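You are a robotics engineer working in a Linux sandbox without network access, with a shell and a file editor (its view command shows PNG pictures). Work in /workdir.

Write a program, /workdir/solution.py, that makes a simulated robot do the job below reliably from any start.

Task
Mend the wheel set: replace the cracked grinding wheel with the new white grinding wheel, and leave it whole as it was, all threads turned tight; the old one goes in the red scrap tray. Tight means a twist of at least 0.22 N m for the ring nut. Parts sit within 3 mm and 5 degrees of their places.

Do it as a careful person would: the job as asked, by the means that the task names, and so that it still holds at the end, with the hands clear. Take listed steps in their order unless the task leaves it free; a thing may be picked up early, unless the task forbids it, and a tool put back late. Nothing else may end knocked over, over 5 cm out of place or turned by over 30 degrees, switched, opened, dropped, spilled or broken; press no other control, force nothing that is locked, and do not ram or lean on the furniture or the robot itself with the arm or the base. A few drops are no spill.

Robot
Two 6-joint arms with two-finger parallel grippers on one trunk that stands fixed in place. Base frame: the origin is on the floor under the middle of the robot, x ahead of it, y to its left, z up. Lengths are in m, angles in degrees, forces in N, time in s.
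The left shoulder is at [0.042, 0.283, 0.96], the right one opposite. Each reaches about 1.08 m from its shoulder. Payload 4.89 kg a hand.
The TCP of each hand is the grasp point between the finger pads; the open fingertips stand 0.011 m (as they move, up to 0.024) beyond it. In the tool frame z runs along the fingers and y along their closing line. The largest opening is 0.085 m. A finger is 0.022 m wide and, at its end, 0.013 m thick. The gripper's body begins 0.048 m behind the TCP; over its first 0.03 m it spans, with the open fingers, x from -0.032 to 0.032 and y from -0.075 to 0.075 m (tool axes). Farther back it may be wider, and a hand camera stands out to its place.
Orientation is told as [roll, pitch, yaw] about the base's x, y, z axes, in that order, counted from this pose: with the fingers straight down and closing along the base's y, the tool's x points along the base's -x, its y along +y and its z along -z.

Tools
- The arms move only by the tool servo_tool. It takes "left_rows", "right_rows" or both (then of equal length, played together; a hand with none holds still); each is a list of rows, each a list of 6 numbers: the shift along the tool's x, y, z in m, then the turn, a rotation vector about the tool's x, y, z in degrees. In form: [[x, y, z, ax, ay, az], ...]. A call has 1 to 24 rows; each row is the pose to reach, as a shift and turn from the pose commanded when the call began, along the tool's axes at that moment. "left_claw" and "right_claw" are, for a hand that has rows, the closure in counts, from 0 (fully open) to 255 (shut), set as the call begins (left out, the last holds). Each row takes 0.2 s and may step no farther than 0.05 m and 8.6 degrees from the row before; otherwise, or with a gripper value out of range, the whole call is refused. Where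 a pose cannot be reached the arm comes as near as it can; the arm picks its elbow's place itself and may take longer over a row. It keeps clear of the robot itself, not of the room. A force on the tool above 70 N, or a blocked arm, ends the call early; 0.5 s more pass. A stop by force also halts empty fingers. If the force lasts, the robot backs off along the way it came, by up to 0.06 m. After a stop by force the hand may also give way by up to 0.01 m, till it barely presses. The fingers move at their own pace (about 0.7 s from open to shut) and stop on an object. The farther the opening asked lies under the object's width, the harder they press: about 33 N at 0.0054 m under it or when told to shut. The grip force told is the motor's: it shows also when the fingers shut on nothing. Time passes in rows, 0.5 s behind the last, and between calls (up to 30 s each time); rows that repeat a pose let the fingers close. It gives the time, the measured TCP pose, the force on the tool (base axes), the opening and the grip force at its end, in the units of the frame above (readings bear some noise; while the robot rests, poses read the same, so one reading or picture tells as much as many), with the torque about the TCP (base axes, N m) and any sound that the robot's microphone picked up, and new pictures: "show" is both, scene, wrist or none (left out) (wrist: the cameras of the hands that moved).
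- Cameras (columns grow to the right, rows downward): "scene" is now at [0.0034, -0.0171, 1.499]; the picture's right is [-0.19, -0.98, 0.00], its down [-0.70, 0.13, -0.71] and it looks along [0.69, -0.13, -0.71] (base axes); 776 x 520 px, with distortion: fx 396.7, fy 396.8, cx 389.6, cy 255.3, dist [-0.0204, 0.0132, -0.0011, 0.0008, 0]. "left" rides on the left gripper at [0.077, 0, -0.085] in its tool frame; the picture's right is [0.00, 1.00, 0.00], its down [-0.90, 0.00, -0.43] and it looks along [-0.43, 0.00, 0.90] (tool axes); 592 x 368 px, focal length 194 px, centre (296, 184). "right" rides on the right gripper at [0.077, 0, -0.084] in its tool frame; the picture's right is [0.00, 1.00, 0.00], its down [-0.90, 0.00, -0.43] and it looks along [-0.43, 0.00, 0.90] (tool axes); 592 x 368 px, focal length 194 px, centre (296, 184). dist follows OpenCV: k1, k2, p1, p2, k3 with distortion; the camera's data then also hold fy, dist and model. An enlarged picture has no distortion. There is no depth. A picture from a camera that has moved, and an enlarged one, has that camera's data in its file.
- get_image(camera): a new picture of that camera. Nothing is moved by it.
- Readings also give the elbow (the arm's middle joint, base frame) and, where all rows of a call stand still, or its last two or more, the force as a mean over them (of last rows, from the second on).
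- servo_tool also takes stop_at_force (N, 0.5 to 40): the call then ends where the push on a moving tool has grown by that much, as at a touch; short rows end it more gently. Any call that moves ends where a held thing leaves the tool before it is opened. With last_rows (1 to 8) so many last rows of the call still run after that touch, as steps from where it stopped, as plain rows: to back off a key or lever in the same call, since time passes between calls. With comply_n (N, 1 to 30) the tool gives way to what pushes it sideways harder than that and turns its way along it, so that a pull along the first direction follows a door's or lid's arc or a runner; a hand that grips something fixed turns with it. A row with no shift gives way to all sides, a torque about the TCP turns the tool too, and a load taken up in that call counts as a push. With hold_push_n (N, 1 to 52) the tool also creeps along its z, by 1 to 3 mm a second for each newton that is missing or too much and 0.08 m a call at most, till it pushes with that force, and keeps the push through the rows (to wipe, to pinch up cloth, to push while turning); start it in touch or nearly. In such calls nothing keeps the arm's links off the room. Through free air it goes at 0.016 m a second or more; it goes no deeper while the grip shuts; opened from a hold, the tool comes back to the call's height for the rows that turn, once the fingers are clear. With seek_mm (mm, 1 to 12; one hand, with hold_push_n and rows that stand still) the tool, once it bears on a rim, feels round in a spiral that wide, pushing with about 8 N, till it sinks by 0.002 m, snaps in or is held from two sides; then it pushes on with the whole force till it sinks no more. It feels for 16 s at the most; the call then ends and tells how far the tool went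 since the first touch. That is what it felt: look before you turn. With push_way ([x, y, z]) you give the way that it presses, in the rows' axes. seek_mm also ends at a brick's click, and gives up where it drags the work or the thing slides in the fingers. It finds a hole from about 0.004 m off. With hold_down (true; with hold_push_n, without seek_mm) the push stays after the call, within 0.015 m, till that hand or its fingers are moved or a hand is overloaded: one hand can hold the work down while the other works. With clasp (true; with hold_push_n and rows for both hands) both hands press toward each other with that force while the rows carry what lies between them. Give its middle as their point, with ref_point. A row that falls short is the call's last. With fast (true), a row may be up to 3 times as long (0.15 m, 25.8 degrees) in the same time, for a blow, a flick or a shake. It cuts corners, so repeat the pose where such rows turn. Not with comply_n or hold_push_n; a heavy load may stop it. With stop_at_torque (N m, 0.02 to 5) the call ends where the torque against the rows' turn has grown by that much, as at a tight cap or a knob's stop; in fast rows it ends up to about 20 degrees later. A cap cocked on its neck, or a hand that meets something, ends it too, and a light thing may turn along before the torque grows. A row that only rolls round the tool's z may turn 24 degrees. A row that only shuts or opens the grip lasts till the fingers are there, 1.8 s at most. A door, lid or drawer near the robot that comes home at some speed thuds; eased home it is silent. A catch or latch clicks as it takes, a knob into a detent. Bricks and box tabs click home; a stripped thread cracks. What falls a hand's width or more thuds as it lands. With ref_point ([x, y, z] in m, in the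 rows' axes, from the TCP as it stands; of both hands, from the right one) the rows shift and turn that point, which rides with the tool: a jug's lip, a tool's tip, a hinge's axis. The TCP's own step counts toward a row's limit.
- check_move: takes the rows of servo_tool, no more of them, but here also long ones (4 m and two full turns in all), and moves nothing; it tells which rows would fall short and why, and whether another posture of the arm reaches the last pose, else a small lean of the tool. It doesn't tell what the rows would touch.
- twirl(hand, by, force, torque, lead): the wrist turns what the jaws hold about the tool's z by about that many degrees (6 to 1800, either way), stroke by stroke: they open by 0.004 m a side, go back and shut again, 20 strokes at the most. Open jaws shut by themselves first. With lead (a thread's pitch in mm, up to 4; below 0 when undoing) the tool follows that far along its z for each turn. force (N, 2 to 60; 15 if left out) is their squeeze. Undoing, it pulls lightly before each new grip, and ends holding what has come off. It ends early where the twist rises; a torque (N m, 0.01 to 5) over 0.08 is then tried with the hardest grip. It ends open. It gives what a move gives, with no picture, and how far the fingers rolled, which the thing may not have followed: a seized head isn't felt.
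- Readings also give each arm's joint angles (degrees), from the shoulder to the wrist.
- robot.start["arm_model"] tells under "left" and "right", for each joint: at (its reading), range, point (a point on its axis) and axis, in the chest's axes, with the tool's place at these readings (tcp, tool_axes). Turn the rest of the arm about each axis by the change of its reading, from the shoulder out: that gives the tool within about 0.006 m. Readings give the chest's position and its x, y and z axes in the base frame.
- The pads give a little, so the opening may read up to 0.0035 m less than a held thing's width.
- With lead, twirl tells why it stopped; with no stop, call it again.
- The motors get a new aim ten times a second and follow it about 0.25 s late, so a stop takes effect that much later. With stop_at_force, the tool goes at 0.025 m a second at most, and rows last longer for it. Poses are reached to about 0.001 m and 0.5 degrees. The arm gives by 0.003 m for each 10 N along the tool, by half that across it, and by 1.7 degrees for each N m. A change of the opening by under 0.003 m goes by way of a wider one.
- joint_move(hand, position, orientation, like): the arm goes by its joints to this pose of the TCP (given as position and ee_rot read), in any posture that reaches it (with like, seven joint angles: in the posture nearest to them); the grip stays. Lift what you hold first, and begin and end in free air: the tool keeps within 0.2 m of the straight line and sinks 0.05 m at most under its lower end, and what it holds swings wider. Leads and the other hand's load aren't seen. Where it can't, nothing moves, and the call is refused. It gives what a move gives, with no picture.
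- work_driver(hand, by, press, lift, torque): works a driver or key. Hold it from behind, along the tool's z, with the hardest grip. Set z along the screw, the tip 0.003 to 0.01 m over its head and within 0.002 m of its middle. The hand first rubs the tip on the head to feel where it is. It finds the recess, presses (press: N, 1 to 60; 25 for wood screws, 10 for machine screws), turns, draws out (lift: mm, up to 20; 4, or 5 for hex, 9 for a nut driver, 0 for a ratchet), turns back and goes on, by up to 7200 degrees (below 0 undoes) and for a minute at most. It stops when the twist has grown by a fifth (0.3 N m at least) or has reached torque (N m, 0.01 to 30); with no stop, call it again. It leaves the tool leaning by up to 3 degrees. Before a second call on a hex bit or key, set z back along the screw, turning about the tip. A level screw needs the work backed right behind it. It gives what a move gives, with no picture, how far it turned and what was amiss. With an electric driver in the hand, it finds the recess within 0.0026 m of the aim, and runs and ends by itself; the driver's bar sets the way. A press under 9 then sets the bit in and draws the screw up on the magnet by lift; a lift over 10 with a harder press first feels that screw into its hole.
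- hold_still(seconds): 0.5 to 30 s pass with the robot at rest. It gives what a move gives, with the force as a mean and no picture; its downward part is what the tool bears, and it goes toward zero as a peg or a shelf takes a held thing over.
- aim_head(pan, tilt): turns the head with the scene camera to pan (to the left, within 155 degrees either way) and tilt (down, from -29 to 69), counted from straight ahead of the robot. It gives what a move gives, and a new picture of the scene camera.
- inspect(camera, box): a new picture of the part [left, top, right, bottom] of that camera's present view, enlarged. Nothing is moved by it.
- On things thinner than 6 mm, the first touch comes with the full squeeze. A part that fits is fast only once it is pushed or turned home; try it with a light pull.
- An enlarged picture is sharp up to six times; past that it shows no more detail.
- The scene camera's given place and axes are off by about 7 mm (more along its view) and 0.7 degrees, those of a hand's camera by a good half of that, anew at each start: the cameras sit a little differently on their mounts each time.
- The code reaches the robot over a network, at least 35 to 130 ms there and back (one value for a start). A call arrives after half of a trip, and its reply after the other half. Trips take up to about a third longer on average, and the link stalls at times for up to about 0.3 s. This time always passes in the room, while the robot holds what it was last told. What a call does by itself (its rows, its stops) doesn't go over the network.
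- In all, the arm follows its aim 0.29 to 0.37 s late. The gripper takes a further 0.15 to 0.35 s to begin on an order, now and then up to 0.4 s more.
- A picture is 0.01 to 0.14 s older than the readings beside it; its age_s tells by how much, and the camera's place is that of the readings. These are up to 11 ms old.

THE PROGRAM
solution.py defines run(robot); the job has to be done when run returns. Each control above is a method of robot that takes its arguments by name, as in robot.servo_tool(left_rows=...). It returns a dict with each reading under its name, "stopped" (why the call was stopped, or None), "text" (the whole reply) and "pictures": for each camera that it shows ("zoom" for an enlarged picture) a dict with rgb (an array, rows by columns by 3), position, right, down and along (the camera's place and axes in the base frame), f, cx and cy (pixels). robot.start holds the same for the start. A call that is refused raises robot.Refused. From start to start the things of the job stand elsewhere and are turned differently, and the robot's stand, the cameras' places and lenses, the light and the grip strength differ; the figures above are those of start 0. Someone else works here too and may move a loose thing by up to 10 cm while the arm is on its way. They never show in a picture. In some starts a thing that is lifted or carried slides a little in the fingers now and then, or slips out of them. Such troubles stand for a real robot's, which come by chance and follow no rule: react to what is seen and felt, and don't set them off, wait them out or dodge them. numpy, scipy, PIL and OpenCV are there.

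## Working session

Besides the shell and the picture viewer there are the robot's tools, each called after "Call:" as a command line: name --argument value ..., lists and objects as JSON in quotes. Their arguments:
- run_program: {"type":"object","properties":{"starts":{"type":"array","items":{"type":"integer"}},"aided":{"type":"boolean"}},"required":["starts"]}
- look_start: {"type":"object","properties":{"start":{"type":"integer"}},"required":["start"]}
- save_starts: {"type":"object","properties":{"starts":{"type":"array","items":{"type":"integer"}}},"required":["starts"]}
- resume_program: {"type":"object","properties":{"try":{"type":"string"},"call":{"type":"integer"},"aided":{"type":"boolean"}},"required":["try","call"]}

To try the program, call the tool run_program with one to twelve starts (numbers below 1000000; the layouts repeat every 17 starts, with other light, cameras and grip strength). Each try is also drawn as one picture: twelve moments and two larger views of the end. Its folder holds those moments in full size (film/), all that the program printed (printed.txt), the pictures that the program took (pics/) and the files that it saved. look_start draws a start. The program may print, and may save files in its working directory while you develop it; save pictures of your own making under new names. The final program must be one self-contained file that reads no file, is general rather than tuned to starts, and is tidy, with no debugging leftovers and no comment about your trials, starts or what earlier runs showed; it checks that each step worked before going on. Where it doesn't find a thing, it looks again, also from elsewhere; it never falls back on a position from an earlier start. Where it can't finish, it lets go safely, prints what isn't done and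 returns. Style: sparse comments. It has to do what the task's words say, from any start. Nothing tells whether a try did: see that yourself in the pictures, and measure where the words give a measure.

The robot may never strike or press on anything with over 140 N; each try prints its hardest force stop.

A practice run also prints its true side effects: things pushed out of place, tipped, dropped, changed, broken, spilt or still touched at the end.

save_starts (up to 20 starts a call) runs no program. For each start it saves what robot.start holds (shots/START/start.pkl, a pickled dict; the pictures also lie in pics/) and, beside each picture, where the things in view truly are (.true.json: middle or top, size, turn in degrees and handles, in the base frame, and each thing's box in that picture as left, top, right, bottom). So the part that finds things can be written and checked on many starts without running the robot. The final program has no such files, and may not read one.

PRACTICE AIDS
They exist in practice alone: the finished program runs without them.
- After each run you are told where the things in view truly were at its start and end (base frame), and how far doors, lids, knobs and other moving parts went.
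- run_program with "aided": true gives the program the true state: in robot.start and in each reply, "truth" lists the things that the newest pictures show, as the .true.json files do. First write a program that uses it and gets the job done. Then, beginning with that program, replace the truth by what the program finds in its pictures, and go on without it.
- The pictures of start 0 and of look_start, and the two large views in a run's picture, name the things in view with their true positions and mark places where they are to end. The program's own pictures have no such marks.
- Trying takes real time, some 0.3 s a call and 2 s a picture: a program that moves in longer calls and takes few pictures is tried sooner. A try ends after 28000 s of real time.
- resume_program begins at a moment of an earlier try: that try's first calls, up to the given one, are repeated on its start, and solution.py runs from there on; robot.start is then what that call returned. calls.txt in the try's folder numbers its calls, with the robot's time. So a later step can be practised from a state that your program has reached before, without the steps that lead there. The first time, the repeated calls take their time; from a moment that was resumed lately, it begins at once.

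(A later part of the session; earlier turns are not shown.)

```bash
cd /workdir && ls && ls dev && wc -l dev/*.py && cat dev/build.sh && cat dev/motion.py dev/vision.py
```

```text
__pycache__
dev
pics
runs
shots
solution.py
start0
aided1.py
base.py
build.sh
data.py
harness.py
inj.sh
inject.py
job.py
kin.py
lib.py
mont.py
motion.py
show.py
t_head.py
tr.sh
vision.py
  140 dev/aided1.py
   72 dev/base.py
   19 dev/data.py
   68 dev/harness.py
   28 dev/inject.py
  791 dev/job.py
   32 dev/kin.py
   25 dev/lib.py
   11 dev/mont.py
  149 dev/motion.py
    7 dev/show.py
   28 dev/t_head.py
  276 dev/vision.py
 1646 total
#!/bin/bash
cd /workdir; cat dev/motion.py dev/vision.py dev/job.py "$@" > solution.py; python3 -m py_compile solution.py && wc -l solution.py
from functools import partial

import numpy as np
import cv2
from scipy.optimize import least_squares
from scipy.spatial.transform import Rotation

UP = np.array([0.0, 0.0, 1.0])
HANDS = ('left', 'right')
TOOL_DOWN = np.diag([-1.0, 1.0, -1.0])


def turn(vector):
    return Rotation.from_rotvec(vector, degrees=True).as_matrix()


def turn_of(matrix):
    return Rotation.from_matrix(matrix).as_rotvec(degrees=True)


def down(yaw=0.0):
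    return turn(UP * yaw) @ TOOL_DOWN


def lean_of(axis):
    """The shortest turn that takes the upright to this axis."""
    side = np.cross(UP, axis)
    return side / max(np.linalg.norm(side), 1e-9) * np.degrees(np.arctan2(np.linalg.norm(side), axis[2]))


def yaw_of(axes):
    level = turn(-lean_of(-axes[:, 2])) @ axes
    return float(np.degrees(np.arctan2(-level[0, 1], level[1, 1])))


def between(start, end, shares):
    """Tool poses on the way from one to another. The yaw never passes through 180, where the wrist ends."""
    first, last = (np.r_[position, lean_of(-axes[:, 2]), yaw_of(axes)] for position, axes in (start, end))
    return [(mix[:3], turn(mix[3:6]) @ down(mix[6])) for mix in (first + (last - first) * s for s in shares)]


def rows_for(start, end, step):
    swing = np.linalg.norm(lean_of(-end[1][:, 2]) - lean_of(-start[1][:, 2])) + abs(yaw_of(end[1]) - yaw_of(start[1]))
    return max(1, int(np.ceil(max(np.linalg.norm(end[0] - start[0]) / step, swing / 7) - 1e-6)))


def heading(degrees):
    return np.array([np.cos(np.radians(degrees)), np.sin(np.radians(degrees)), 0.0])


def at(xy, z):
    return np.array([xy[0], xy[1], z], float)


def tip_reach(opening):
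    """How far the fingertips stand beyond the TCP."""
    return np.sqrt(0.05705 ** 2 - (opening / 2 - 0.005) ** 2) - 0.032


def counts(opening):
    return int(np.clip(round(255 * (1 - opening / 0.085)), 0, 255))


class Arms:
    """Moves in base-frame poses (position, axes) and keeps track of what was commanded."""

    def __init__(self, robot):
        self.robot = robot
        self.last = robot.start
        self.aim = {hand: self.pose(hand) for hand in HANDS}

    def call(self, name, **args):
        reply = getattr(self.robot, name)(**args)
        if 'left_position' in reply:
            self.last = reply
        return reply

    def pose(self, hand):
        axes = Rotation.from_euler('xyz', self.last[hand + '_ee_rot'], degrees=True).as_matrix()
        return np.array(self.last[hand + '_position'], float), axes @ TOOL_DOWN

    def force(self, hand):
        return np.array(self.last.get(hand + '_mean force', self.last[hand + '_contact_force']), float)

    def opening(self, hand):
        return self.last[hand + '_grip_width']

    def play(self, paths, claws=None, **options):
        """Runs lists of poses, one for each hand. Returns why it stopped early, or None."""
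        for first in range(0, len(next(iter(paths.values()))), 24):
            parts = {hand: path[first:first + 24] for hand, path in paths.items()}
            args = {hand + '_claw': claw for hand, claw in (claws or {}).items() if claw is not None}
            for hand, part in parts.items():
                origin, axes = self.aim[hand]
                args[hand + '_rows'] = [np.r_[axes.T @ (p - origin), turn_of(axes.T @ a)].tolist() for p, a in part]
            reply = self.call('servo_tool', **args, **options)
            stopped = reply['stopped'] or ('out of reach' if 'out of reach' in reply['text'] else None)
            for hand, part in parts.items():
                self.aim[hand] = self._aim_after_stop(hand, part, stopped) if stopped else part[-1]
            if stopped:
                return stopped
        return None

    def _aim_after_stop(self, hand, path, stopped):
        position, axes = self.pose(hand)
        origin = self.aim[hand][0]
        way = path[-1][0] - origin
        if "row's line" in stopped and np.linalg.norm(way) > 1e-4:
            position = origin + way * ((position - origin) @ way) / (way @ way)
            if np.linalg.norm(turn_of(self.aim[hand][1].T @ path[-1][1])) < 0.5:
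                axes = path[-1][1]
        return position, axes

    def move(self, goals, claws=None, step=0.04, rest=0, **options):
        """Straight moves of one or both hands, then `rest` rows of standing still."""
        rows = max(rows_for(self.aim[hand], goal, step) for hand, goal in goals.items())
        shares = [k / rows for k in range(1, rows + 1)] + [1.0] * rest
        return self.play({hand: between(self.aim[hand], goal, shares) for hand, goal in goals.items()}, claws, **options)

    def go(self, hand, position, axes=None, claw=None, **options):
        axes = self.aim[hand][1] if axes is None else axes
        return self.move({hand: (np.array(position, float), axes)}, {hand: claw}, **options)

    def settle(self, goals, claws=None, within=0.0008, **options):
        """Goes to poses in free air and takes out what the servo leaves over."""
        stopped = self.move(goals, claws, rest=2, **options)
        for _ in range(3):
            off = {hand: goal for hand, goal in goals.items() if np.linalg.norm(self.pose(hand)[0] - goal[0]) > within}
            if stopped or not off:
                break
            for hand, (position, axes) in off.items():
                now, now_axes = self.pose(hand)
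                astray = np.linalg.norm(turn_of(axes.T @ now_axes)) > 1
                self.aim[hand] = (now, now_axes) if astray else (position + 0.7 * (now - position), axes)
            stopped = self.move(off, rest=2)
        return stopped

    def roll(self, hand, by, sink=0.0, step_turn=20.0, rest=0, **options):
        """Turns about the tool's z (clockwise seen from above when it points down)."""
        rows = max(1, int(np.ceil(abs(by) / step_turn)))
        shares = [k / rows for k in range(1, rows + 1)] + [1.0] * rest
        position, axes = self.aim[hand]
        stopped = self.call('servo_tool', **{hand + '_rows': [[0, 0, sink * s, 0, 0, by * s] for s in shares]},
                            **options)['stopped']
        self.aim[hand] = self.pose(hand) if stopped else (position + axes[:, 2] * sink, axes @ turn(UP * by))
        return stopped

    def claw(self, hand, claw):
        return self.play({hand: [self.aim[hand]]}, {hand: claw})


class View:
    """A picture with its colours balanced on the blue bench. `mount` corrects the camera's given place."""

    def __init__(self, picture, mount):
        self.mount = mount
        self.position = np.array(picture['position'], float)
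        self.axes = Rotation.from_matrix(np.c_[picture['right'], picture['down'], picture['along']]).as_matrix()
        self.focal = np.array([picture['f'], picture.get('fy', picture['f'])], float)
        self.middle = np.array([picture['cx'], picture['cy']], float)
        rgb = np.ascontiguousarray(picture['rgb'])
        if 'dist' in picture:
            lens = np.r_[np.c_[np.diag(self.focal), self.middle], [[0, 0, 1]]]
            rgb = cv2.undistort(rgb, lens, np.array(picture['dist'], float))
        rgb = cv2.GaussianBlur(rgb.astype(np.float32), (0, 0), 0.7) + 4
        r, g, b = cv2.split(rgb)
        bench = (b > 1.35 * r) & (b > 1.16 * g) & (g > 40)
        if bench.sum() > 500:
            rgb *= (BENCH_COLOUR / np.median(rgb[bench], axis=0)).astype(np.float32)
        else:
            rgb /= 110
        r, g, b = cv2.split(rgb)
        self.light, self.red, self.blue = np.log((r + g + b) / 3), np.log(r / g), np.log(b / g)
        self.yellow = -self.blue - 2 * self.red
        self.colour = cv2.merge([(r + g + b) / 3, r - g, b - g])
        self._edges, self._likes = None, {}

    def place(self):
        return self.position + self.axes @ self.mount[:3], self.axes @ turn(self.mount[3:])

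    def project(self, points):
        position, axes = self.place()
        local = (points - position) @ axes
        return local[..., :2] / np.maximum(local[..., 2:], 1e-3) * self.focal + self.middle

    def rays(self, pixels):
        return np.c_[(pixels - self.middle) / self.focal, np.ones(len(pixels))] @ self.place()[1].T

    def looks_like(self, thing):
        if thing not in self._likes:
            like = np.ones_like(self.light)
            for name, (low, high) in thing.look.items():
                channel, soft = getattr(self, name), 0.2 if name == 'light' else 0.08
                like *= np.clip(1 + np.minimum(channel - low, high - channel) / soft, 0, 1)
            self._likes[thing] = like
        return self._likes[thing]

    def edges(self):
        """Edge points to a fraction of a pixel, with their normals and weights."""
        if self._edges is None:
            dx, dy = (cv2.Sobel(self.colour, cv2.CV_32F, *way, scale=0.125) for way in ((1, 0), (0, 1)))
            xx, yy, xy = (dx * dx).sum(2), (dy * dy).sum(2), (dx * dy).sum(2)
            size = np.sqrt((xx + yy + np.hypot(xx - yy, 2 * xy)) / 2)
            angle = np.arctan2(2 * xy, xx - yy) / 2
            normals = cv2.merge([np.cos(angle), np.sin(angle)])
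            grid = np.dstack(np.meshgrid(np.arange(size.shape[1]), np.arange(size.shape[0]))).astype(np.float32)
            before, after = (sample(size, grid + way * normals) for way in (-1, 1))
            peak = (size > before) & (size >= after) & (size > 0.03)
            peak[:2] = peak[-2:] = peak[:, :2] = peak[:, -2:] = False
            shift = (after - before)[peak] / (2 * size - before - after)[peak] / 2
            self._edges = grid[peak] + normals[peak] * shift[:, None], normals[peak], np.minimum(size[peak] / 0.1, 1)
        return self._edges


def sample(image, pixels):
    return cv2.remap(image, np.clip(pixels, -9, 9999).astype(np.float32), None, cv2.INTER_LINEAR)


def axis_of(pose):
    """A pose is the middle of a thing and its turn as a rotation vector in degrees."""
    return turn(pose[3:])[:, 2]


def tilt_of(pose):
    return float(np.degrees(np.arccos(min(1.0, abs(axis_of(pose)[2])))))


def pose_of(middle, axis=UP):
    return np.r_[middle, lean_of(axis if axis[2] >= 0 else -axis)]


class Disc:
    """A wheel or ring: its measures, with the bore or label as `inner`, and the ranges of colour that it shows."""

    def __init__(self, name, width, thickness, inner, **look):
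        self.name, self.radius, self.thickness, self.inner, self.look = name, width / 2, thickness, inner / 2, look
        self.is_wheel = width > 0.1

    def sag(self, poses):
        """How far the lowest point lies under the middle."""
        tilts = np.radians(np.linalg.norm(poses[..., 3:5], axis=-1))
        return self.radius * np.abs(np.sin(tilts)) + self.thickness / 2 * np.abs(np.cos(tilts))

    def outline(self, eyes):
        """The edges that show from `eyes`, in the disc's own axes: points, ways out, weight and whether paired."""
        face = np.where(eyes[:, None, 2:] < 0, -UP, UP)
        half, square = self.thickness / 2, eyes[:, 2] ** 2 / (eyes ** 2).sum(1) + 1e-6
        edges = [(ROUND * self.radius + face * half, ROUND, square, False),
                 (ROUND * self.inner + face * half, -ROUND, square, False)]
        if not self.is_wheel:
            rim = np.where((eyes @ ROUND.T > self.radius)[..., None], -face, face)
            edges.append((ROUND * self.radius + rim * half, (ROUND + rim) * 0.8, (1 - square) ** 2, True))
        return edges

    def circles(self):
        """Radius, height and wall (1 outer, -1 inner) that has to face the camera. Rings have chamfers."""
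        half = self.thickness / 2
        if self.is_wheel:
            return [(self.radius, half, 0), (self.radius, -half, 1), (self.inner, half, 0)]
        return [(self.radius - 0.0003, half + 0.0003, 0), (self.radius - 0.0003, 0.0012 - half, 1),
                (self.inner, half - 0.0005, 0), (self.inner, 0.002 - half, -1)]


class Tray:
    name, look, half = 'scrap tray', dict(red=(0.6, 4), blue=(-1, 1)), np.array([0.11, 0.115])
    radius, thickness = 0.16, 0.03

    def sag(self, poses):
        return self.thickness / 2

    def wall(self, gap=0.0):
        along = np.linspace(-0.85, 0.85, 9)
        square = [(a, side) for a in along for side in (-1, 1)] + [(side, a) for a in along for side in (-1, 1)]
        return np.c_[np.array(square) * (self.half + gap), np.full(len(square), self.thickness / 2)]

    def outline(self, eyes):
        return [(self.wall()[None], self.wall(1.0) - self.wall(), np.ones(len(eyes)), False)]


def match(thing, views, poses, sharpness=1.0):
    """For each pose, the share of the outline that has the thing's colour inside and another one outside."""
    turns, gap, scores = turn(poses[:, 3:]), (0.002 + 0.02 * thing.radius) * sharpness, []
    for view in views:
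        total = weights = 0
        for points, ways, weight, paired in thing.outline(((view.place()[0] - poses[:, None, :3]) @ turns)[:, 0]):
            on, off = (view.project((points + ways * step) @ turns.transpose(0, 2, 1) + poses[:, None, :3])
                       for step in (-gap, gap))
            contrast = np.linalg.norm(sample(view.colour, on) - sample(view.colour, off), axis=2)
            fits = sample(view.looks_like(thing), on) * contrast / (contrast + 0.12)
            if paired:
                fits = np.minimum(fits, np.roll(fits, len(ROUND) // 2, axis=1))
            total, weights = total + fits.mean(1) * weight, weights + weight
        scores.append(total / weights)
    return np.mean(scores, axis=0)


def climb(thing, views, poses, spread, allow):
    """Hill-climbs from the best of the given poses. `allow` clips poses to those that can be. Gives pose and score."""
    poses = poses[np.argsort(-match(thing, views, poses))[:200]]
    for scale in np.geomspace(1, 0.08, 24):
        steps = RANDOM.normal(size=(len(poses), 12, 7)) * scale
        steps[:, 0] = 0
        trials = poses[:, None] + steps[..., :6] * spread
        trials[..., :3] += (poses[:, None, :3] - views[0].position) * steps[..., 6:] * 0.04 / len(views) ** 2
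        trials = allow(trials.reshape(-1, 6))
        scores = match(thing, views, trials, max(0.6, scale)).reshape(len(poses), -1)
        order = np.argsort(-scores.max(1))[:max(10, int(len(poses) * 0.88))]
        poses = trials.reshape(len(poses), -1, 6)[order, scores.argmax(1)[order]]
    return poses[0], float(scores.max())


def search(thing, views, low, high, lean=0.0, floor=None):
    """Looks for a thing that leans by up to `lean` degrees, with its lowest point in a box and not above `floor`."""
    spin = 45.0 * (thing is TRAY)

    def allow(poses):
        poses = np.clip(poses, np.r_[low[:2], 0, -lean, -lean, -spin], np.r_[high[:2], 2, lean, lean, spin])
        highest = high[2] if floor is None else np.minimum(high[2], floor(poses))
        poses[:, 2] = np.clip(poses[:, 2] - thing.sag(poses), low[2], highest) + thing.sag(poses)
        return poses

    guesses = []
    for view in views:
        rows, columns = np.nonzero(view.looks_like(thing) > 0.6)
        count = min(len(rows) * 50, 150000)
        if not count:
            continue
        picks, ways = RANDOM.integers(len(rows), size=count), RANDOM.uniform(0, 2 * np.pi, count)
        leans = lean * np.clip(RANDOM.uniform(-0.8, 1.2, count), 0, 1) ** 1.5
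        poses = np.c_[np.zeros((count, 3)), np.cos(ways) * leans, np.sin(ways) * leans, RANDOM.uniform(-spin, spin, count)]
        poses[:, 2] = low[2] + (high[2] - low[2]) * RANDOM.random(count) ** (1 if floor is None else 4) + thing.sag(poses)
        face = np.vstack([points[0] - ways * 0.003 for points, ways, _, _ in thing.outline(UP[None])[:2]])
        offsets = Rotation.from_rotvec(poses[:, 3:], degrees=True).apply(face[RANDOM.integers(len(face), size=count)])
        origin, rays = view.place()[0], view.rays(np.c_[columns[picks], rows[picks]])
        depths = (poses[:, 2] + offsets[:, 2] - origin[2]) / np.minimum(rays[:, 2], -1e-3)
        poses[:, :3] = origin + rays * depths[:, None] - offsets
        poses = poses[np.all((poses[:, :2] >= low[:2]) & (poses[:, :2] <= high[:2]), axis=1)][:50000]
        guesses += list(poses[np.abs(allow(poses) - poses).max(1, initial=0) < 0.002][:24000 // len(views)])
    if not guesses:
        return pose_of((low + high) / 2), 0.0
    spread = np.r_[[0.002 + 0.05 * thing.radius] * 2, 0.001, min(lean, 8), min(lean, 8), spin / 10]
    return climb(thing, views, np.array(guesses), spread, allow)


def nudge(thing, views, pose, spread):
    """Climbs from a pose, only in the ways that `spread` leaves free."""
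    spread = np.array(spread, float)
    return climb(thing, views, np.tile(pose, (40, 1)), spread, lambda poses: np.clip(poses, pose - 6 * spread, pose + 6 * spread))


def off_circle(view, pose, circle, pixels):
    """For pixels: how far they lie off the circle (m), the way out from its middle, and whether that side shows."""
    radius, height, wall = circle
    origin, axis, rays = view.place()[0], axis_of(pose), view.rays(pixels)
    if (origin - pose[:3]) @ axis < 0:
        axis = -axis
    middle = pose[:3] + axis * height
    out = origin + rays * ((middle - origin) @ axis / (rays @ axis))[:, None] - middle
    distance = np.linalg.norm(out, axis=1)
    return distance - radius, out / distance[:, None], wall * (out * rays).sum(1) <= 0


def pair_edges(view, disc, pose, reach):
    """Gives the picture's edge points to the nearest circles of a disc: (circle, pixels, px per m, weights, ways)."""
    pixels, normals, weights = view.edges()
    near = np.abs(off_circle(view, pose, (0, 0, 0), pixels)[0]) < disc.radius + 0.04
    pixels, normals, weights = pixels[near], normals[near], weights[near]
    found = []
    for circle in disc.circles():
        off, ways, shows = off_circle(view, pose, circle, pixels)
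        slope = np.stack([off_circle(view, pose, circle, pixels + step)[0] - off for step in np.eye(2) * 0.1], 1) * 10
        scale = 1 / np.linalg.norm(slope, axis=1)
        along = np.abs((slope * normals).sum(1)) * scale > 0.9
        found.append((np.where(shows & along, np.abs(off) * scale, np.inf), scale, ways))
    nearest = np.argmin([gaps for gaps, _, _ in found], axis=0)
    pairs = []
    for index, (circle, (gaps, scale, ways)) in enumerate(zip(disc.circles(), found)):
        mine = (nearest == index) & (gaps < reach)
        pairs.append((circle, pixels[mine], scale[mine], weights[mine], ways[mine]))
    return pairs


def fit_edges(disc, views, unpack, slack, reaches=(4, 3, 2, 1.5)):
    """Fits a disc's circles to edges. `unpack` makes a pose of values that are expected within about `slack`."""
    slack = np.array(slack, float)
    values = np.zeros(len(slack))
    for reach in reaches:
        pairs = [(view, pair) for view in views for pair in pair_edges(view, disc, unpack(values * slack), reach)]

        def errors(trial):
            pose = unpack(trial * slack)
            gaps = [(off_circle(view, pose, circle, pixels)[0] * scale, weights)
                    for view, (circle, pixels, scale, weights, _) in pairs]
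            return np.concatenate([trial] + [gap * weights / (1 + (3 * gap / reach) ** 2) ** 0.25 for gap, weights in gaps])

        values = least_squares(errors, values, max_nfev=10).x
    return unpack(values * slack)


def support(disc, views, pose):
    """The share of the disc's upper circles along which the pictures show an edge."""
    shares = []
    for view in views:
        across = turn(pose[3:])[:, :2]
        sectors = {(circle[0], int(np.degrees(np.arctan2(*(way @ across))) // 10))
                   for circle, _, _, _, ways in pair_edges(view, disc, pose, 1.2) for way in ways}
        shares.append(len(sectors) / 72)
    return float(np.mean(shares))


def refine(disc, views, pose, lean=10.0):
    pose = fit_edges(disc, views, lambda values: pose + np.r_[values, 0], [0.01, 0.01, 0.01, lean, lean])
    return pose_of(pose[:3], axis_of(pose))


RANDOM = np.random.default_rng(0)
ROUND = np.array([heading(angle) for angle in range(0, 360, 15)])
BENCH_COLOUR = np.array([0.79, 1.0, 1.29])
GREY = dict(red=(-0.1, 0.1), blue=(-0.12, 0.1))
OLD = Disc('cracked wheel', 0.15, 0.015, 0.072, light=(-0.5, 0.3), red=(-0.06, 0.15), blue=(-0.35, 0.05))
NEW = Disc('white wheel', 0.15, 0.015, 0.072, light=(0.4, 3), **GREY)
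FLANGE = Disc('flange', 0.054, 0.013, 0.0324, light=(-2.5, -0.2), **GREY)
SPACER = Disc('spacer ring', 0.044, 0.011, 0.0324, red=(0.0, 0.35), yellow=(0.2, 3))
NUT = Disc('ring nut', 0.05, 0.015, 0.03, light=(-0.2, 3), **GREY)
TRAY = Tray()
```

```bash
cd /workdir && sed -n 1,420p dev/job.py
```

```text
SIDE = {'left': 1, 'right': -1}
REACH = 0.92
STROKE = 240
LEAD = 0.002 * STROKE / 360
# Heights over the bench.
SHOULDER_TOP, SHAFT_TOP, POST_TOP, PEG_TOP, TRAY_FLOOR, STACK_TOP = 0.052, 0.1, 0.04, 0.048, 0.004, 0.106
CLEAR = 0.151
SEATS = {OLD: 0.052, NEW: 0.052, FLANGE: 0.067, SPACER: 0.08, NUT: 0.091}
CLASP_OPENING, CLASP_LEAN, CLASP_FORCE = 0.06, 15, 28
BORE, BORE_GRIP = 0.0155, 0.064
BACK = 0.13
TRIES = 12
SURE, FAINT = 0.45, 0.2


class Stuck(Exception):
    pass


def apart(one, other):
    return float(np.linalg.norm(one[:2] - other[:2]))


def arm_line(hand, position, along=-UP):
    """From the foot of the arm to its wrist, for a tool at this position that points `along`."""
    return position - 0.28 * along - [0.06, 0.42 * SIDE[hand], 0.96]


def stretch(hand, places):
    return np.linalg.norm(places[..., :2] - [0.06, 0.42 * SIDE[hand]], axis=-1)


def nearer_hand(*places):
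    return min(HANDS, key=lambda hand: max(stretch(hand, place) for place in places))


def hand_points(opening):
    """Points on the fingers, the gripper's body and the camera, in tool axes."""
    tip, inner = tip_reach(opening), opening / 2
    half = [(x, inner + y, tip - back) for x in (-0.011, 0.011) for y in (0, 0.013) for back in (0, 0.015, 0.03)]
    half += [(x, y, z) for x in (-0.018, 0.018) for y, z in ((inner + 0.026, tip - 0.043), (0.066, -0.04))]
    half += [(x, y, z) for x in (-0.034, 0.034) for y in (0.012, 0.04, 0.072) for z in (-0.05, -0.08)]
    half += [(x, 0.02, -0.068) for x in (0.06, 0.095)]
    return np.array([(x, y * side, z) for x, y, z in half for side in (-1, 1)])


def disc_points(disc, pose):
    radii = np.linspace(disc.radius, BORE, 4)
    faces = [heading(angle) * radius + UP * disc.thickness * side / 2
             for angle in range(0, 360, 15) for radius in radii for side in (-1, 1)]
    return np.array(faces) @ turn(pose[3:]).T + pose[:3]


def clearance(points, posts):
    """How far the points keep from upright cylinders given as x, y, radius, bottom, top."""
    beside = np.linalg.norm(points[:, None, :2] - posts[:, :2], axis=2) - posts[:, 2]
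    heights = points[:, 2:]
    return float(np.maximum(beside, np.maximum(heights - posts[:, 4], posts[:, 3] - heights)).min())


def clasp_poses(middle, radius):
    """Both hands lean out, with their four fingertips on a circle."""
    poses = {}
    for hand, side in SIDE.items():
        axes = down(90 * side) @ turn([0, CLASP_LEAN, 0])
        edge = middle + [0, side * np.sqrt(radius ** 2 - CLASP_OPENING ** 2 / 4), 0]
        poses[hand] = edge - axes @ [0.011, 0, tip_reach(CLASP_OPENING)], axes
    return poses


def level_wheel(view, low, high):
    """The pose of the cracked wheel, if the picture shows it level within a box."""
    pose, score = search(OLD, [view], low, high)
    if score < 0.33:
        return None
    pose = refine(OLD, [view], pose, lean=0.01)
    return pose if support(OLD, [view], pose) > 0.55 else None


class Bench:
    """What is known of the bench and the things on it, and how to look for them."""

    def __init__(self, robot):
        self.arms = Arms(robot)
        self.mounts = {camera: np.zeros(6) for camera in ('scene', *HANDS)}
        self.poses, self.guesses = {}, []
        self.hub = self.stand = self.top = self.hand = self.spots = self.room = None
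        self.away = set(HANDS)

    def level(self, place, disc, bottom=0.0):
        return pose_of(at(place, self.top + bottom + disc.thickness / 2))

    def seat(self, disc):
        return self.level(self.hub, disc, SEATS[disc])

    def posts(self, without=None):
        """Everything on the bench as upright cylinders."""
        fixed = [(self.hub, 0.07, 0.012), (self.hub, 0.027, SHOULDER_TOP), (self.hub, 0.015, SHAFT_TOP),
                 (self.stand, 0.058, 0.012), (self.stand, 0.025, POST_TOP), (self.stand, 0.013, PEG_TOP)]
        posts = [(*place[:2], radius, self.top, self.top + height) for place, radius, height in fixed]
        for thing, pose in self.poses.items():
            if thing is TRAY:
                wall = TRAY.wall() @ turn(pose[3:]).T + pose[:3]
                posts += [(x, y, 0.006, self.top, z) for x, y, z in wall]
                posts.append((*pose[:2], TRAY.half[0], self.top, self.top + TRAY_FLOOR))
            elif thing is not without:
                heights = disc_points(thing, pose)[:, 2]
                posts.append((*pose[:2], thing.radius, heights.min(), heights.max()))
        return np.array(posts)

    def free_spot(self, disc):
        """The nearest place to the hub with room for the disc and the fingers."""
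        posts, hub_gap = self.posts(disc), np.linalg.norm(self.spots - self.hub, axis=1)

        def gap(offset):
            return (np.linalg.norm((self.spots + offset)[:, None] - posts[:, :2], axis=2) - posts[:, 2]).min(1)

        if disc.is_wheel:
            fingers = np.min([gap(np.array([x, y])) for x in (-0.04, 0.04) for y in (-0.09, 0.09)], axis=0)
            lack = np.maximum.reduce([0.082 - gap(0), 0.025 - fingers, 0.08 - self.room])
        else:
            wheel_way = np.abs(self.spots[:, 1] - self.hub[1])
            too_far = stretch(self.hand, self.spots) - (REACH - 0.06)
            lack = np.maximum.reduce([0.06 - gap(0), 0.07 - self.room, 0.155 - wheel_way, too_far])
        return self.spots[np.argmin(hub_gap + 20 * np.maximum(lack, 0))]

    def rest(self, *hands):
        """Takes hands up and aside, out of the head camera's view of the bench."""
        hands = [hand for hand in hands if hand in self.away]
        if hands:
            self.rise(*hands)
            middle = 0.0 if self.hub is None else self.hub[1]
            aside = {hand: SIDE[hand] * (0.44 + max(0.0, middle * SIDE[hand])) for hand in hands}
            self.arms.move({hand: (np.array([0.52, aside[hand], 1.03]), down()) for hand in hands}, rest=1)
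            self.away -= set(hands)

    def rise(self, *hands):
        height = 0.0 if self.top is None else self.top + CLEAR
        low = {hand: (at(self.arms.aim[hand][0], height), self.arms.aim[hand][1])
               for hand in hands if self.arms.aim[hand][0][2] < height - 0.002}
        if low:
            self.arms.move(low, step=0.025)

    def travel(self, goals, opening):
        """Brings empty hands to poses by way of a height that clears the work. Returns why it stopped, or None."""
        arms, height = self.arms, self.top + CLEAR
        self.rest(*(hand for hand in HANDS if hand not in goals))
        self.rise(*goals)
        self.away |= set(goals)
        claws = {hand: counts(opening) for hand in goals}
        high = {hand: (at(position, max(position[2], height)), axes) for hand, (position, axes) in goals.items()}
        stopped = arms.settle(high, claws, within=0.002)
        if not stopped and any(position[2] < height for position, _ in goals.values()):
            stopped = arms.settle(goals, within=0.0012, step=0.02, stop_at_force=10)
        return stopped

    def look(self, camera):
        return View(self.arms.call('get_image', camera=camera)['pictures'][camera], self.mounts[camera])

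    def look_from(self, hand, position, axes):
        line = arm_line(hand, position)
        too_far = max(0.0, 1 - (REACH - 0.01) / np.linalg.norm(line))
        self.travel({hand: (position - at(line, 0) * too_far * 1.1, axes)}, 0.085)
        return self.look(hand)

    def hand_for(self, place):
        return self.hand if stretch(self.hand, place) < REACH - 0.03 else nearer_hand(place)

    def look_at(self, place, yaw, height=0.14):
        """A hand camera's picture of a place, aslant so that the metal does not glare."""
        hand = self.hand_for(place)
        axes = down(yaw * SIDE[hand])
        position = place[:3] + axes[:, 0] * 0.025 + UP * height
        position[0] = min(position[0], self.hub[0] + BACK - 0.09)
        position[2] = max(position[2], self.top + CLEAR)
        return self.look_from(hand, position, axes)

    def overview(self):
        self.rest(*HANDS)
        view = self.look('scene')
        corners = view.project(np.array([at(self.hub + [x, y], self.top) for x in (-0.25, 0.2) for y in (-0.48, 0.48)]))
        box = np.clip([corners.min(0), corners.max(0)], 0, view.light.shape[::-1]).astype(int)
        reply = self.arms.call('inspect', camera='scene', box=box.ravel().tolist())
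        return View(reply['pictures']['zoom'], self.mounts['scene'])

    def spot(self, thing, views):
        """Searches pictures for a thing that rests on the bench or on something else."""
        low, high = at(self.hub + [-0.215, -0.55], self.top - 0.001), at(self.hub + [BACK, 0.55], self.top + 0.002)
        if thing is TRAY:
            return search(thing, views, low, high)
        posts = self.posts(thing)

        def floor(poses):
            under = np.hypot(poses[:, :1] - posts[:, 0], poses[:, 1:2] - posts[:, 1]) < posts[:, 2] + thing.radius
            return np.where(under, posts[:, 4], self.top).max(1) + 0.004

        pose, score = search(thing, views, low, high + UP * STACK_TOP, 90, floor)
        rivals = [disc for disc in SEATS if disc is not thing and disc.is_wheel == thing.is_wheel]
        mistaken = any(match(rival, views, pose[None], 0.6)[0] > score for rival in rivals)
        return pose, 0.0 if mistaken else score

    def places_to_look(self, disc):
        if disc in self.poses:
            yield self.poses[disc]
        pose, score = self.spot(disc, [self.overview()])
        if score > FAINT:
            yield pose
        for offset in ((0, 0), (-0.12, 0), (0.04, 0.14), (0.04, -0.14), (-0.12, 0.22), (-0.12, -0.22), (0, 0.4), (0, -0.4)):
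            yield at(self.hub + offset, self.top + 0.03)

    def look_round(self, disc, place):
        """Looks at a place from two or three sides. Gives the disc's likeliest pose and its score."""
        views = [self.look_at(place, 90)]
        for yaw in (0, -90):
            views.append(self.look_at(place, yaw))
            pose, score = self.spot(disc, views)
            if score > SURE:
                break
        if score < FAINT or tilt_of(pose) > (75 if disc.is_wheel else 45):
            return pose_of(pose[:3], axis_of(pose)), score
        pose = refine(disc, views, pose)
        if tilt_of(pose) < 6 and abs(pose[2] - self.level(pose, disc)[2]) < 0.0025:
            near = pose[:2]
            pose = fit_edges(disc, views, lambda xy: self.level(near + xy, disc), [0.01] * 2)
        return pose, score

    def find(self, disc):
        """Finds a disc however it lies: where it was, where the head sees it, or else anywhere on the bench."""
        doubtful = []
        for place in self.places_to_look(disc):
            pose, score = self.look_round(disc, place)
            if score > FAINT and apart(pose, place) > 0.04:
                pose, score = self.look_round(disc, pose)
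            if score > SURE:
                break
            if score > FAINT and clearance(disc_points(disc, pose), self.posts(disc)) > -0.005:
                tried = sum(apart(pose, guess) < 0.01 for guess in self.guesses)
                doubtful.append((score - 0.04 * tried, pose))
        else:
            score, pose = max(doubtful, key=lambda sighting: sighting[0], default=(0, None))
            if score < 0.28:
                raise Stuck(f'the {disc.name} is not to be found')
            self.guesses.append(pose)
        self.poses[disc] = pose
        return pose

    def still_there(self, disc, hand):
        """Whether the hand's camera shows the disc where it was found."""
        pose = self.poses[disc]
        now, score = nudge(disc, [self.look(hand)], pose, [0.002, 0.002, 0, 0, 0, 0])
        return score > (0.3 if tilt_of(pose) < 45 else 0.2) and apart(now, pose) < 0.005

    def find_tray(self):
        pose, score = self.spot(TRAY, [self.overview()])
        for offset in ((-0.05, 0.25), (-0.05, -0.25)):
            if score < 0.5:
                pose, score = self.spot(TRAY, [self.look_at(at(self.hub + offset, self.top), 0, 0.3)])
        if score < 0.5:
            raise Stuck('the scrap tray is not to be found')
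        self.poses[TRAY] = pose
        return pose

    def sight_wheel(self):
        """The cracked wheel's rough place, from the head camera."""
        self.rest(*HANDS)
        for pan in (None, 0, 25, -25):
            if pan is not None:
                self.arms.call('aim_head', pan=pan, tilt=45)
            view = self.look('scene')
            pose = level_wheel(view, np.array([0.45, -0.5, 0.65]), np.array([1.05, 0.5, 0.9]))
            if pose is not None:
                return pose
        raise Stuck('the wheel set is not to be found')

    def calibrate(self, hand, wheel):
        """Views of the cracked wheel from three sides give both its place and the hand camera's."""
        views, seen = [], []
        back = np.array([-0.055, 0.025 * SIDE[hand]])
        for yaw, height in ((0, 0.17), (-90 * SIDE[hand], 0.105), (0, 0.105), (90 * SIDE[hand], 0.105)):
            self.top = wheel[2] - SEATS[OLD] - OLD.thickness / 2
            view = self.look_from(hand, at(wheel[:2] + back, wheel[2] + height), down(yaw))
            slack = 0.03 if views else 0.07
            pose = level_wheel(view, wheel[:3] - slack, wheel[:3] + slack)
            if pose is not None:
                wheel = pose
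                views.append(view)
                seen.append(wheel[:3])
        if len(views) < 3:
            raise Stuck(f'the {hand} camera does not see the cracked wheel')
        system = np.vstack([np.c_[np.eye(3), -view.axes] for view in views] + [np.c_[np.zeros((3, 3)), np.eye(3) * 0.05]])
        first = np.linalg.lstsq(system, np.r_[np.ravel(seen), 0, 0, 0], rcond=None)[0]

        def unpack(values):
            self.mounts[hand][:] = np.r_[first[3:] + values[3:6], values[6:]]
            return pose_of(first[:3] + np.r_[values[:2], 0])

        wheel = fit_edges(OLD, views, unpack, [0.004] * 6 + [0.4] * 3)
        return wheel, views[-1].axes.T @ UP

    def feel(self, top, yaw=0, force=3.0, opening=0.038, slack=0.014):
        """Lowers the fingertips on both sides of the shaft, and gives the height at which they meet something."""
        arms, hand, tip = self.arms, self.hand, tip_reach(opening)
        self.travel({hand: (at(self.hub, max(top + slack, self.top + SHAFT_TOP + 0.012) + tip), down(yaw))}, opening)
        arms.go(hand, at(self.hub, top - slack + tip), step=0.003, stop_at_force=force)
        height = arms.pose(hand)[0][2] - tip
        self.rise(hand)
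        return height

    def survey(self):
        wheel = self.sight_wheel()
        self.hub = wheel[:2]
        self.hand = nearer_hand(wheel)
        seen = {}
        for hand in sorted(HANDS, key=lambda hand: hand == self.hand):
            seen[hand] = self.calibrate(hand, wheel)
            wheel = seen[hand][0]
        self.hub = wheel[:2]
        self.top = wheel[2] - SEATS[OLD] - OLD.thickness / 2
        felt = self.feel(self.top + STACK_TOP, slack=0.025) - STACK_TOP
        if abs(felt - self.top) > 0.023:
            raise Stuck('the ring nut is not where the pictures put it')
        self.top = felt
        self.poses = {disc: self.seat(disc) for disc in (OLD, FLANGE, SPACER, NUT)}
        for hand, (wheel, upward) in seen.items():
            self.mounts[hand][:3] += upward * (self.poses[OLD][2] - wheel[2])

        view = self.overview()
        near = self.poses[OLD][:3]
        sighted = level_wheel(view, near - 0.06, near + 0.06)
        if sighted is not None:
            ray, truly = sighted[:3] - view.position, near - view.position
            self.mounts['scene'][:3] = view.axes.T @ (truly - ray * truly[2] / ray[2])
        grid = np.stack(np.meshgrid(np.arange(-0.3, 0.15, 0.005), np.arange(-0.5, 0.5, 0.005)), 2) + self.hub
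        bare = sample(view.blue - view.red, view.project(np.dstack([grid, np.full(grid.shape[:2], self.top)]))) > 0.25
        room = cv2.distanceTransform(np.pad(bare, 1).astype(np.uint8), cv2.DIST_L2, 5)[1:-1, 1:-1] * 0.005
        self.spots, self.room = grid[room > 0.03], room[room > 0.03]
        low = at(self.hub + [-0.2, -0.55], self.top)
        pose, score = search(NEW, [view], low, low + [0.2 + BACK, 1.1, STACK_TOP])
        self.stand = pose[:2]
        if score > 0.4:
            self.poses[NEW] = pose
        self.find_tray()
        self.stand = self.find(NEW)[:2]


class Job(Bench):
    """The handling of the parts. `load` is the disc in the hands, and those hands."""

    load = None

    def holds(self, hand, width):
        return abs(self.arms.opening(hand) - width) < 0.005 and self.arms.last[hand + '_grasp_force'] > 10

    def grip_width(self, disc):
        return BORE_GRIP if disc.is_wheel else 2 * disc.radius

    def approach_width(self, disc):
        return self.grip_width(disc) + (0.011 if disc.is_wheel else 0.022)

    def grip(self, disc, hand):
        self.arms.claw(hand, 255)
        self.load = (disc, [hand]) if self.holds(hand, self.grip_width(disc)) else None
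        return self.load is not None

    def loosen(self, disc, hand):
        self.load = None
        self.arms.claw(hand, counts(self.grip_width(disc) + (0.011 if disc.is_wheel else 0.015)))

    def plan_grip(self, disc, hand):
        """Rings are gripped across, wheels from bore to rim. Picks the pose of the hand that has most room."""
        pose, posts, width = self.poses[disc], self.posts(disc), self.grip_width(disc)
        axis, tilt = axis_of(pose), tilt_of(pose)
        points = hand_points(self.approach_width(disc))
        deep = disc.thickness / 2 - 0.0015 - (PEG_TOP - POST_TOP) * (apart(pose, self.stand) < 0.01)
        if disc.is_wheel:
            tilted = turn(pose[3:] * min(1, 55 / tilt)) if tilt > 4 else np.eye(3)
            grips = [(tilted @ down(yaw), 0, side) for yaw in range(-120, 121, 5) for side in (-1, 1)]
        else:
            grips = [(down(yaw) @ turn([0, lean, 0]), lean, 0) for yaw in range(-120, 121, 5) for lean in (0, -35, 35)]
        options = []
        for axes, lean, side in grips:
            if abs(axes[:, 1] @ axis) > 0.1:
                continue
            tips = pose[:3] + axes[:, 1] * side * (disc.radius - width / 2) + axes[:, 0] * 0.011 * np.sign(lean)
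            position = tips + (axes[:, 2] if disc.is_wheel else -UP) * deep - axes[:, 2] * tip_reach(width)
            lowest = (hand_points(width) @ axes.T + position)[:, 2].min()
            lift = max(0.0, self.top + 0.001 - lowest)
            position = position + axes[:, 2] * lift / axes[2, 2]
            way_in = np.vstack([points @ axes.T + position - axes[:, 2] * back for back in (0.004, 0.02, 0.04, 0.06)])
            room = min(0.01, clearance(way_in, posts[posts[:, 4] > lowest + lift - 0.001]),
                       self.hub[0] + BACK + 0.01 - way_in[:, 0].max())
            strain = max(0.0, np.linalg.norm(arm_line(hand, position - axes[:, 2] * 0.06, axes[:, 2])) - REACH)
            options.append((room - strain - lift - abs(lean) * 2e-4 - abs(yaw_of(axes)) * 1e-5, position, axes))
        return max(options, key=lambda option: option[0])[1:]

    def pick(self, disc, hand):
        """Grips a disc that was just found. False if it is no longer there."""
        arms, opening = self.arms, self.approach_width(disc)
        position, axes = self.plan_grip(disc, hand)
        if not self.travel({hand: (position - axes[:, 2] * 0.06, axes)}, opening):
            stopped = arms.settle({hand: (position - axes[:, 2] * 0.028, axes)}, within=0.0012, step=0.015, stop_at_force=10)
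            if not stopped and self.still_there(disc, hand) and not arms.go(hand, position, step=0.004, rest=1, stop_at_force=6):
                if self.grip(disc, hand):
                    return True
                arms.claw(hand, counts(opening))
        self.back_off(hand)
        return False

    def carry(self, disc, hands, goal, yaw=None):
        """Carries a held disc, low over whatever is on the way, until it is above the goal. False if it fell short."""
        arms, pose, posts = self.arms, self.poses[disc], self.posts(disc)
        grips = {hand: arms.aim[hand] for hand in hands}
        spin = 0 if yaw is None else yaw - yaw_of(grips[hands[0]][1])
        tilt = max(tilt_of(pose), 0.1)
        righting = -pose[3:] / tilt * (min(tilt, 60) if disc.is_wheel else np.clip(tilt - 50, 0, 35))
        rows = int(np.ceil(max(1, apart(pose, goal) / 0.012, (abs(spin) + np.linalg.norm(righting)) / 6)))
        steps, needs = [], []
        for share in np.linspace(0, 1, rows + 1):
```

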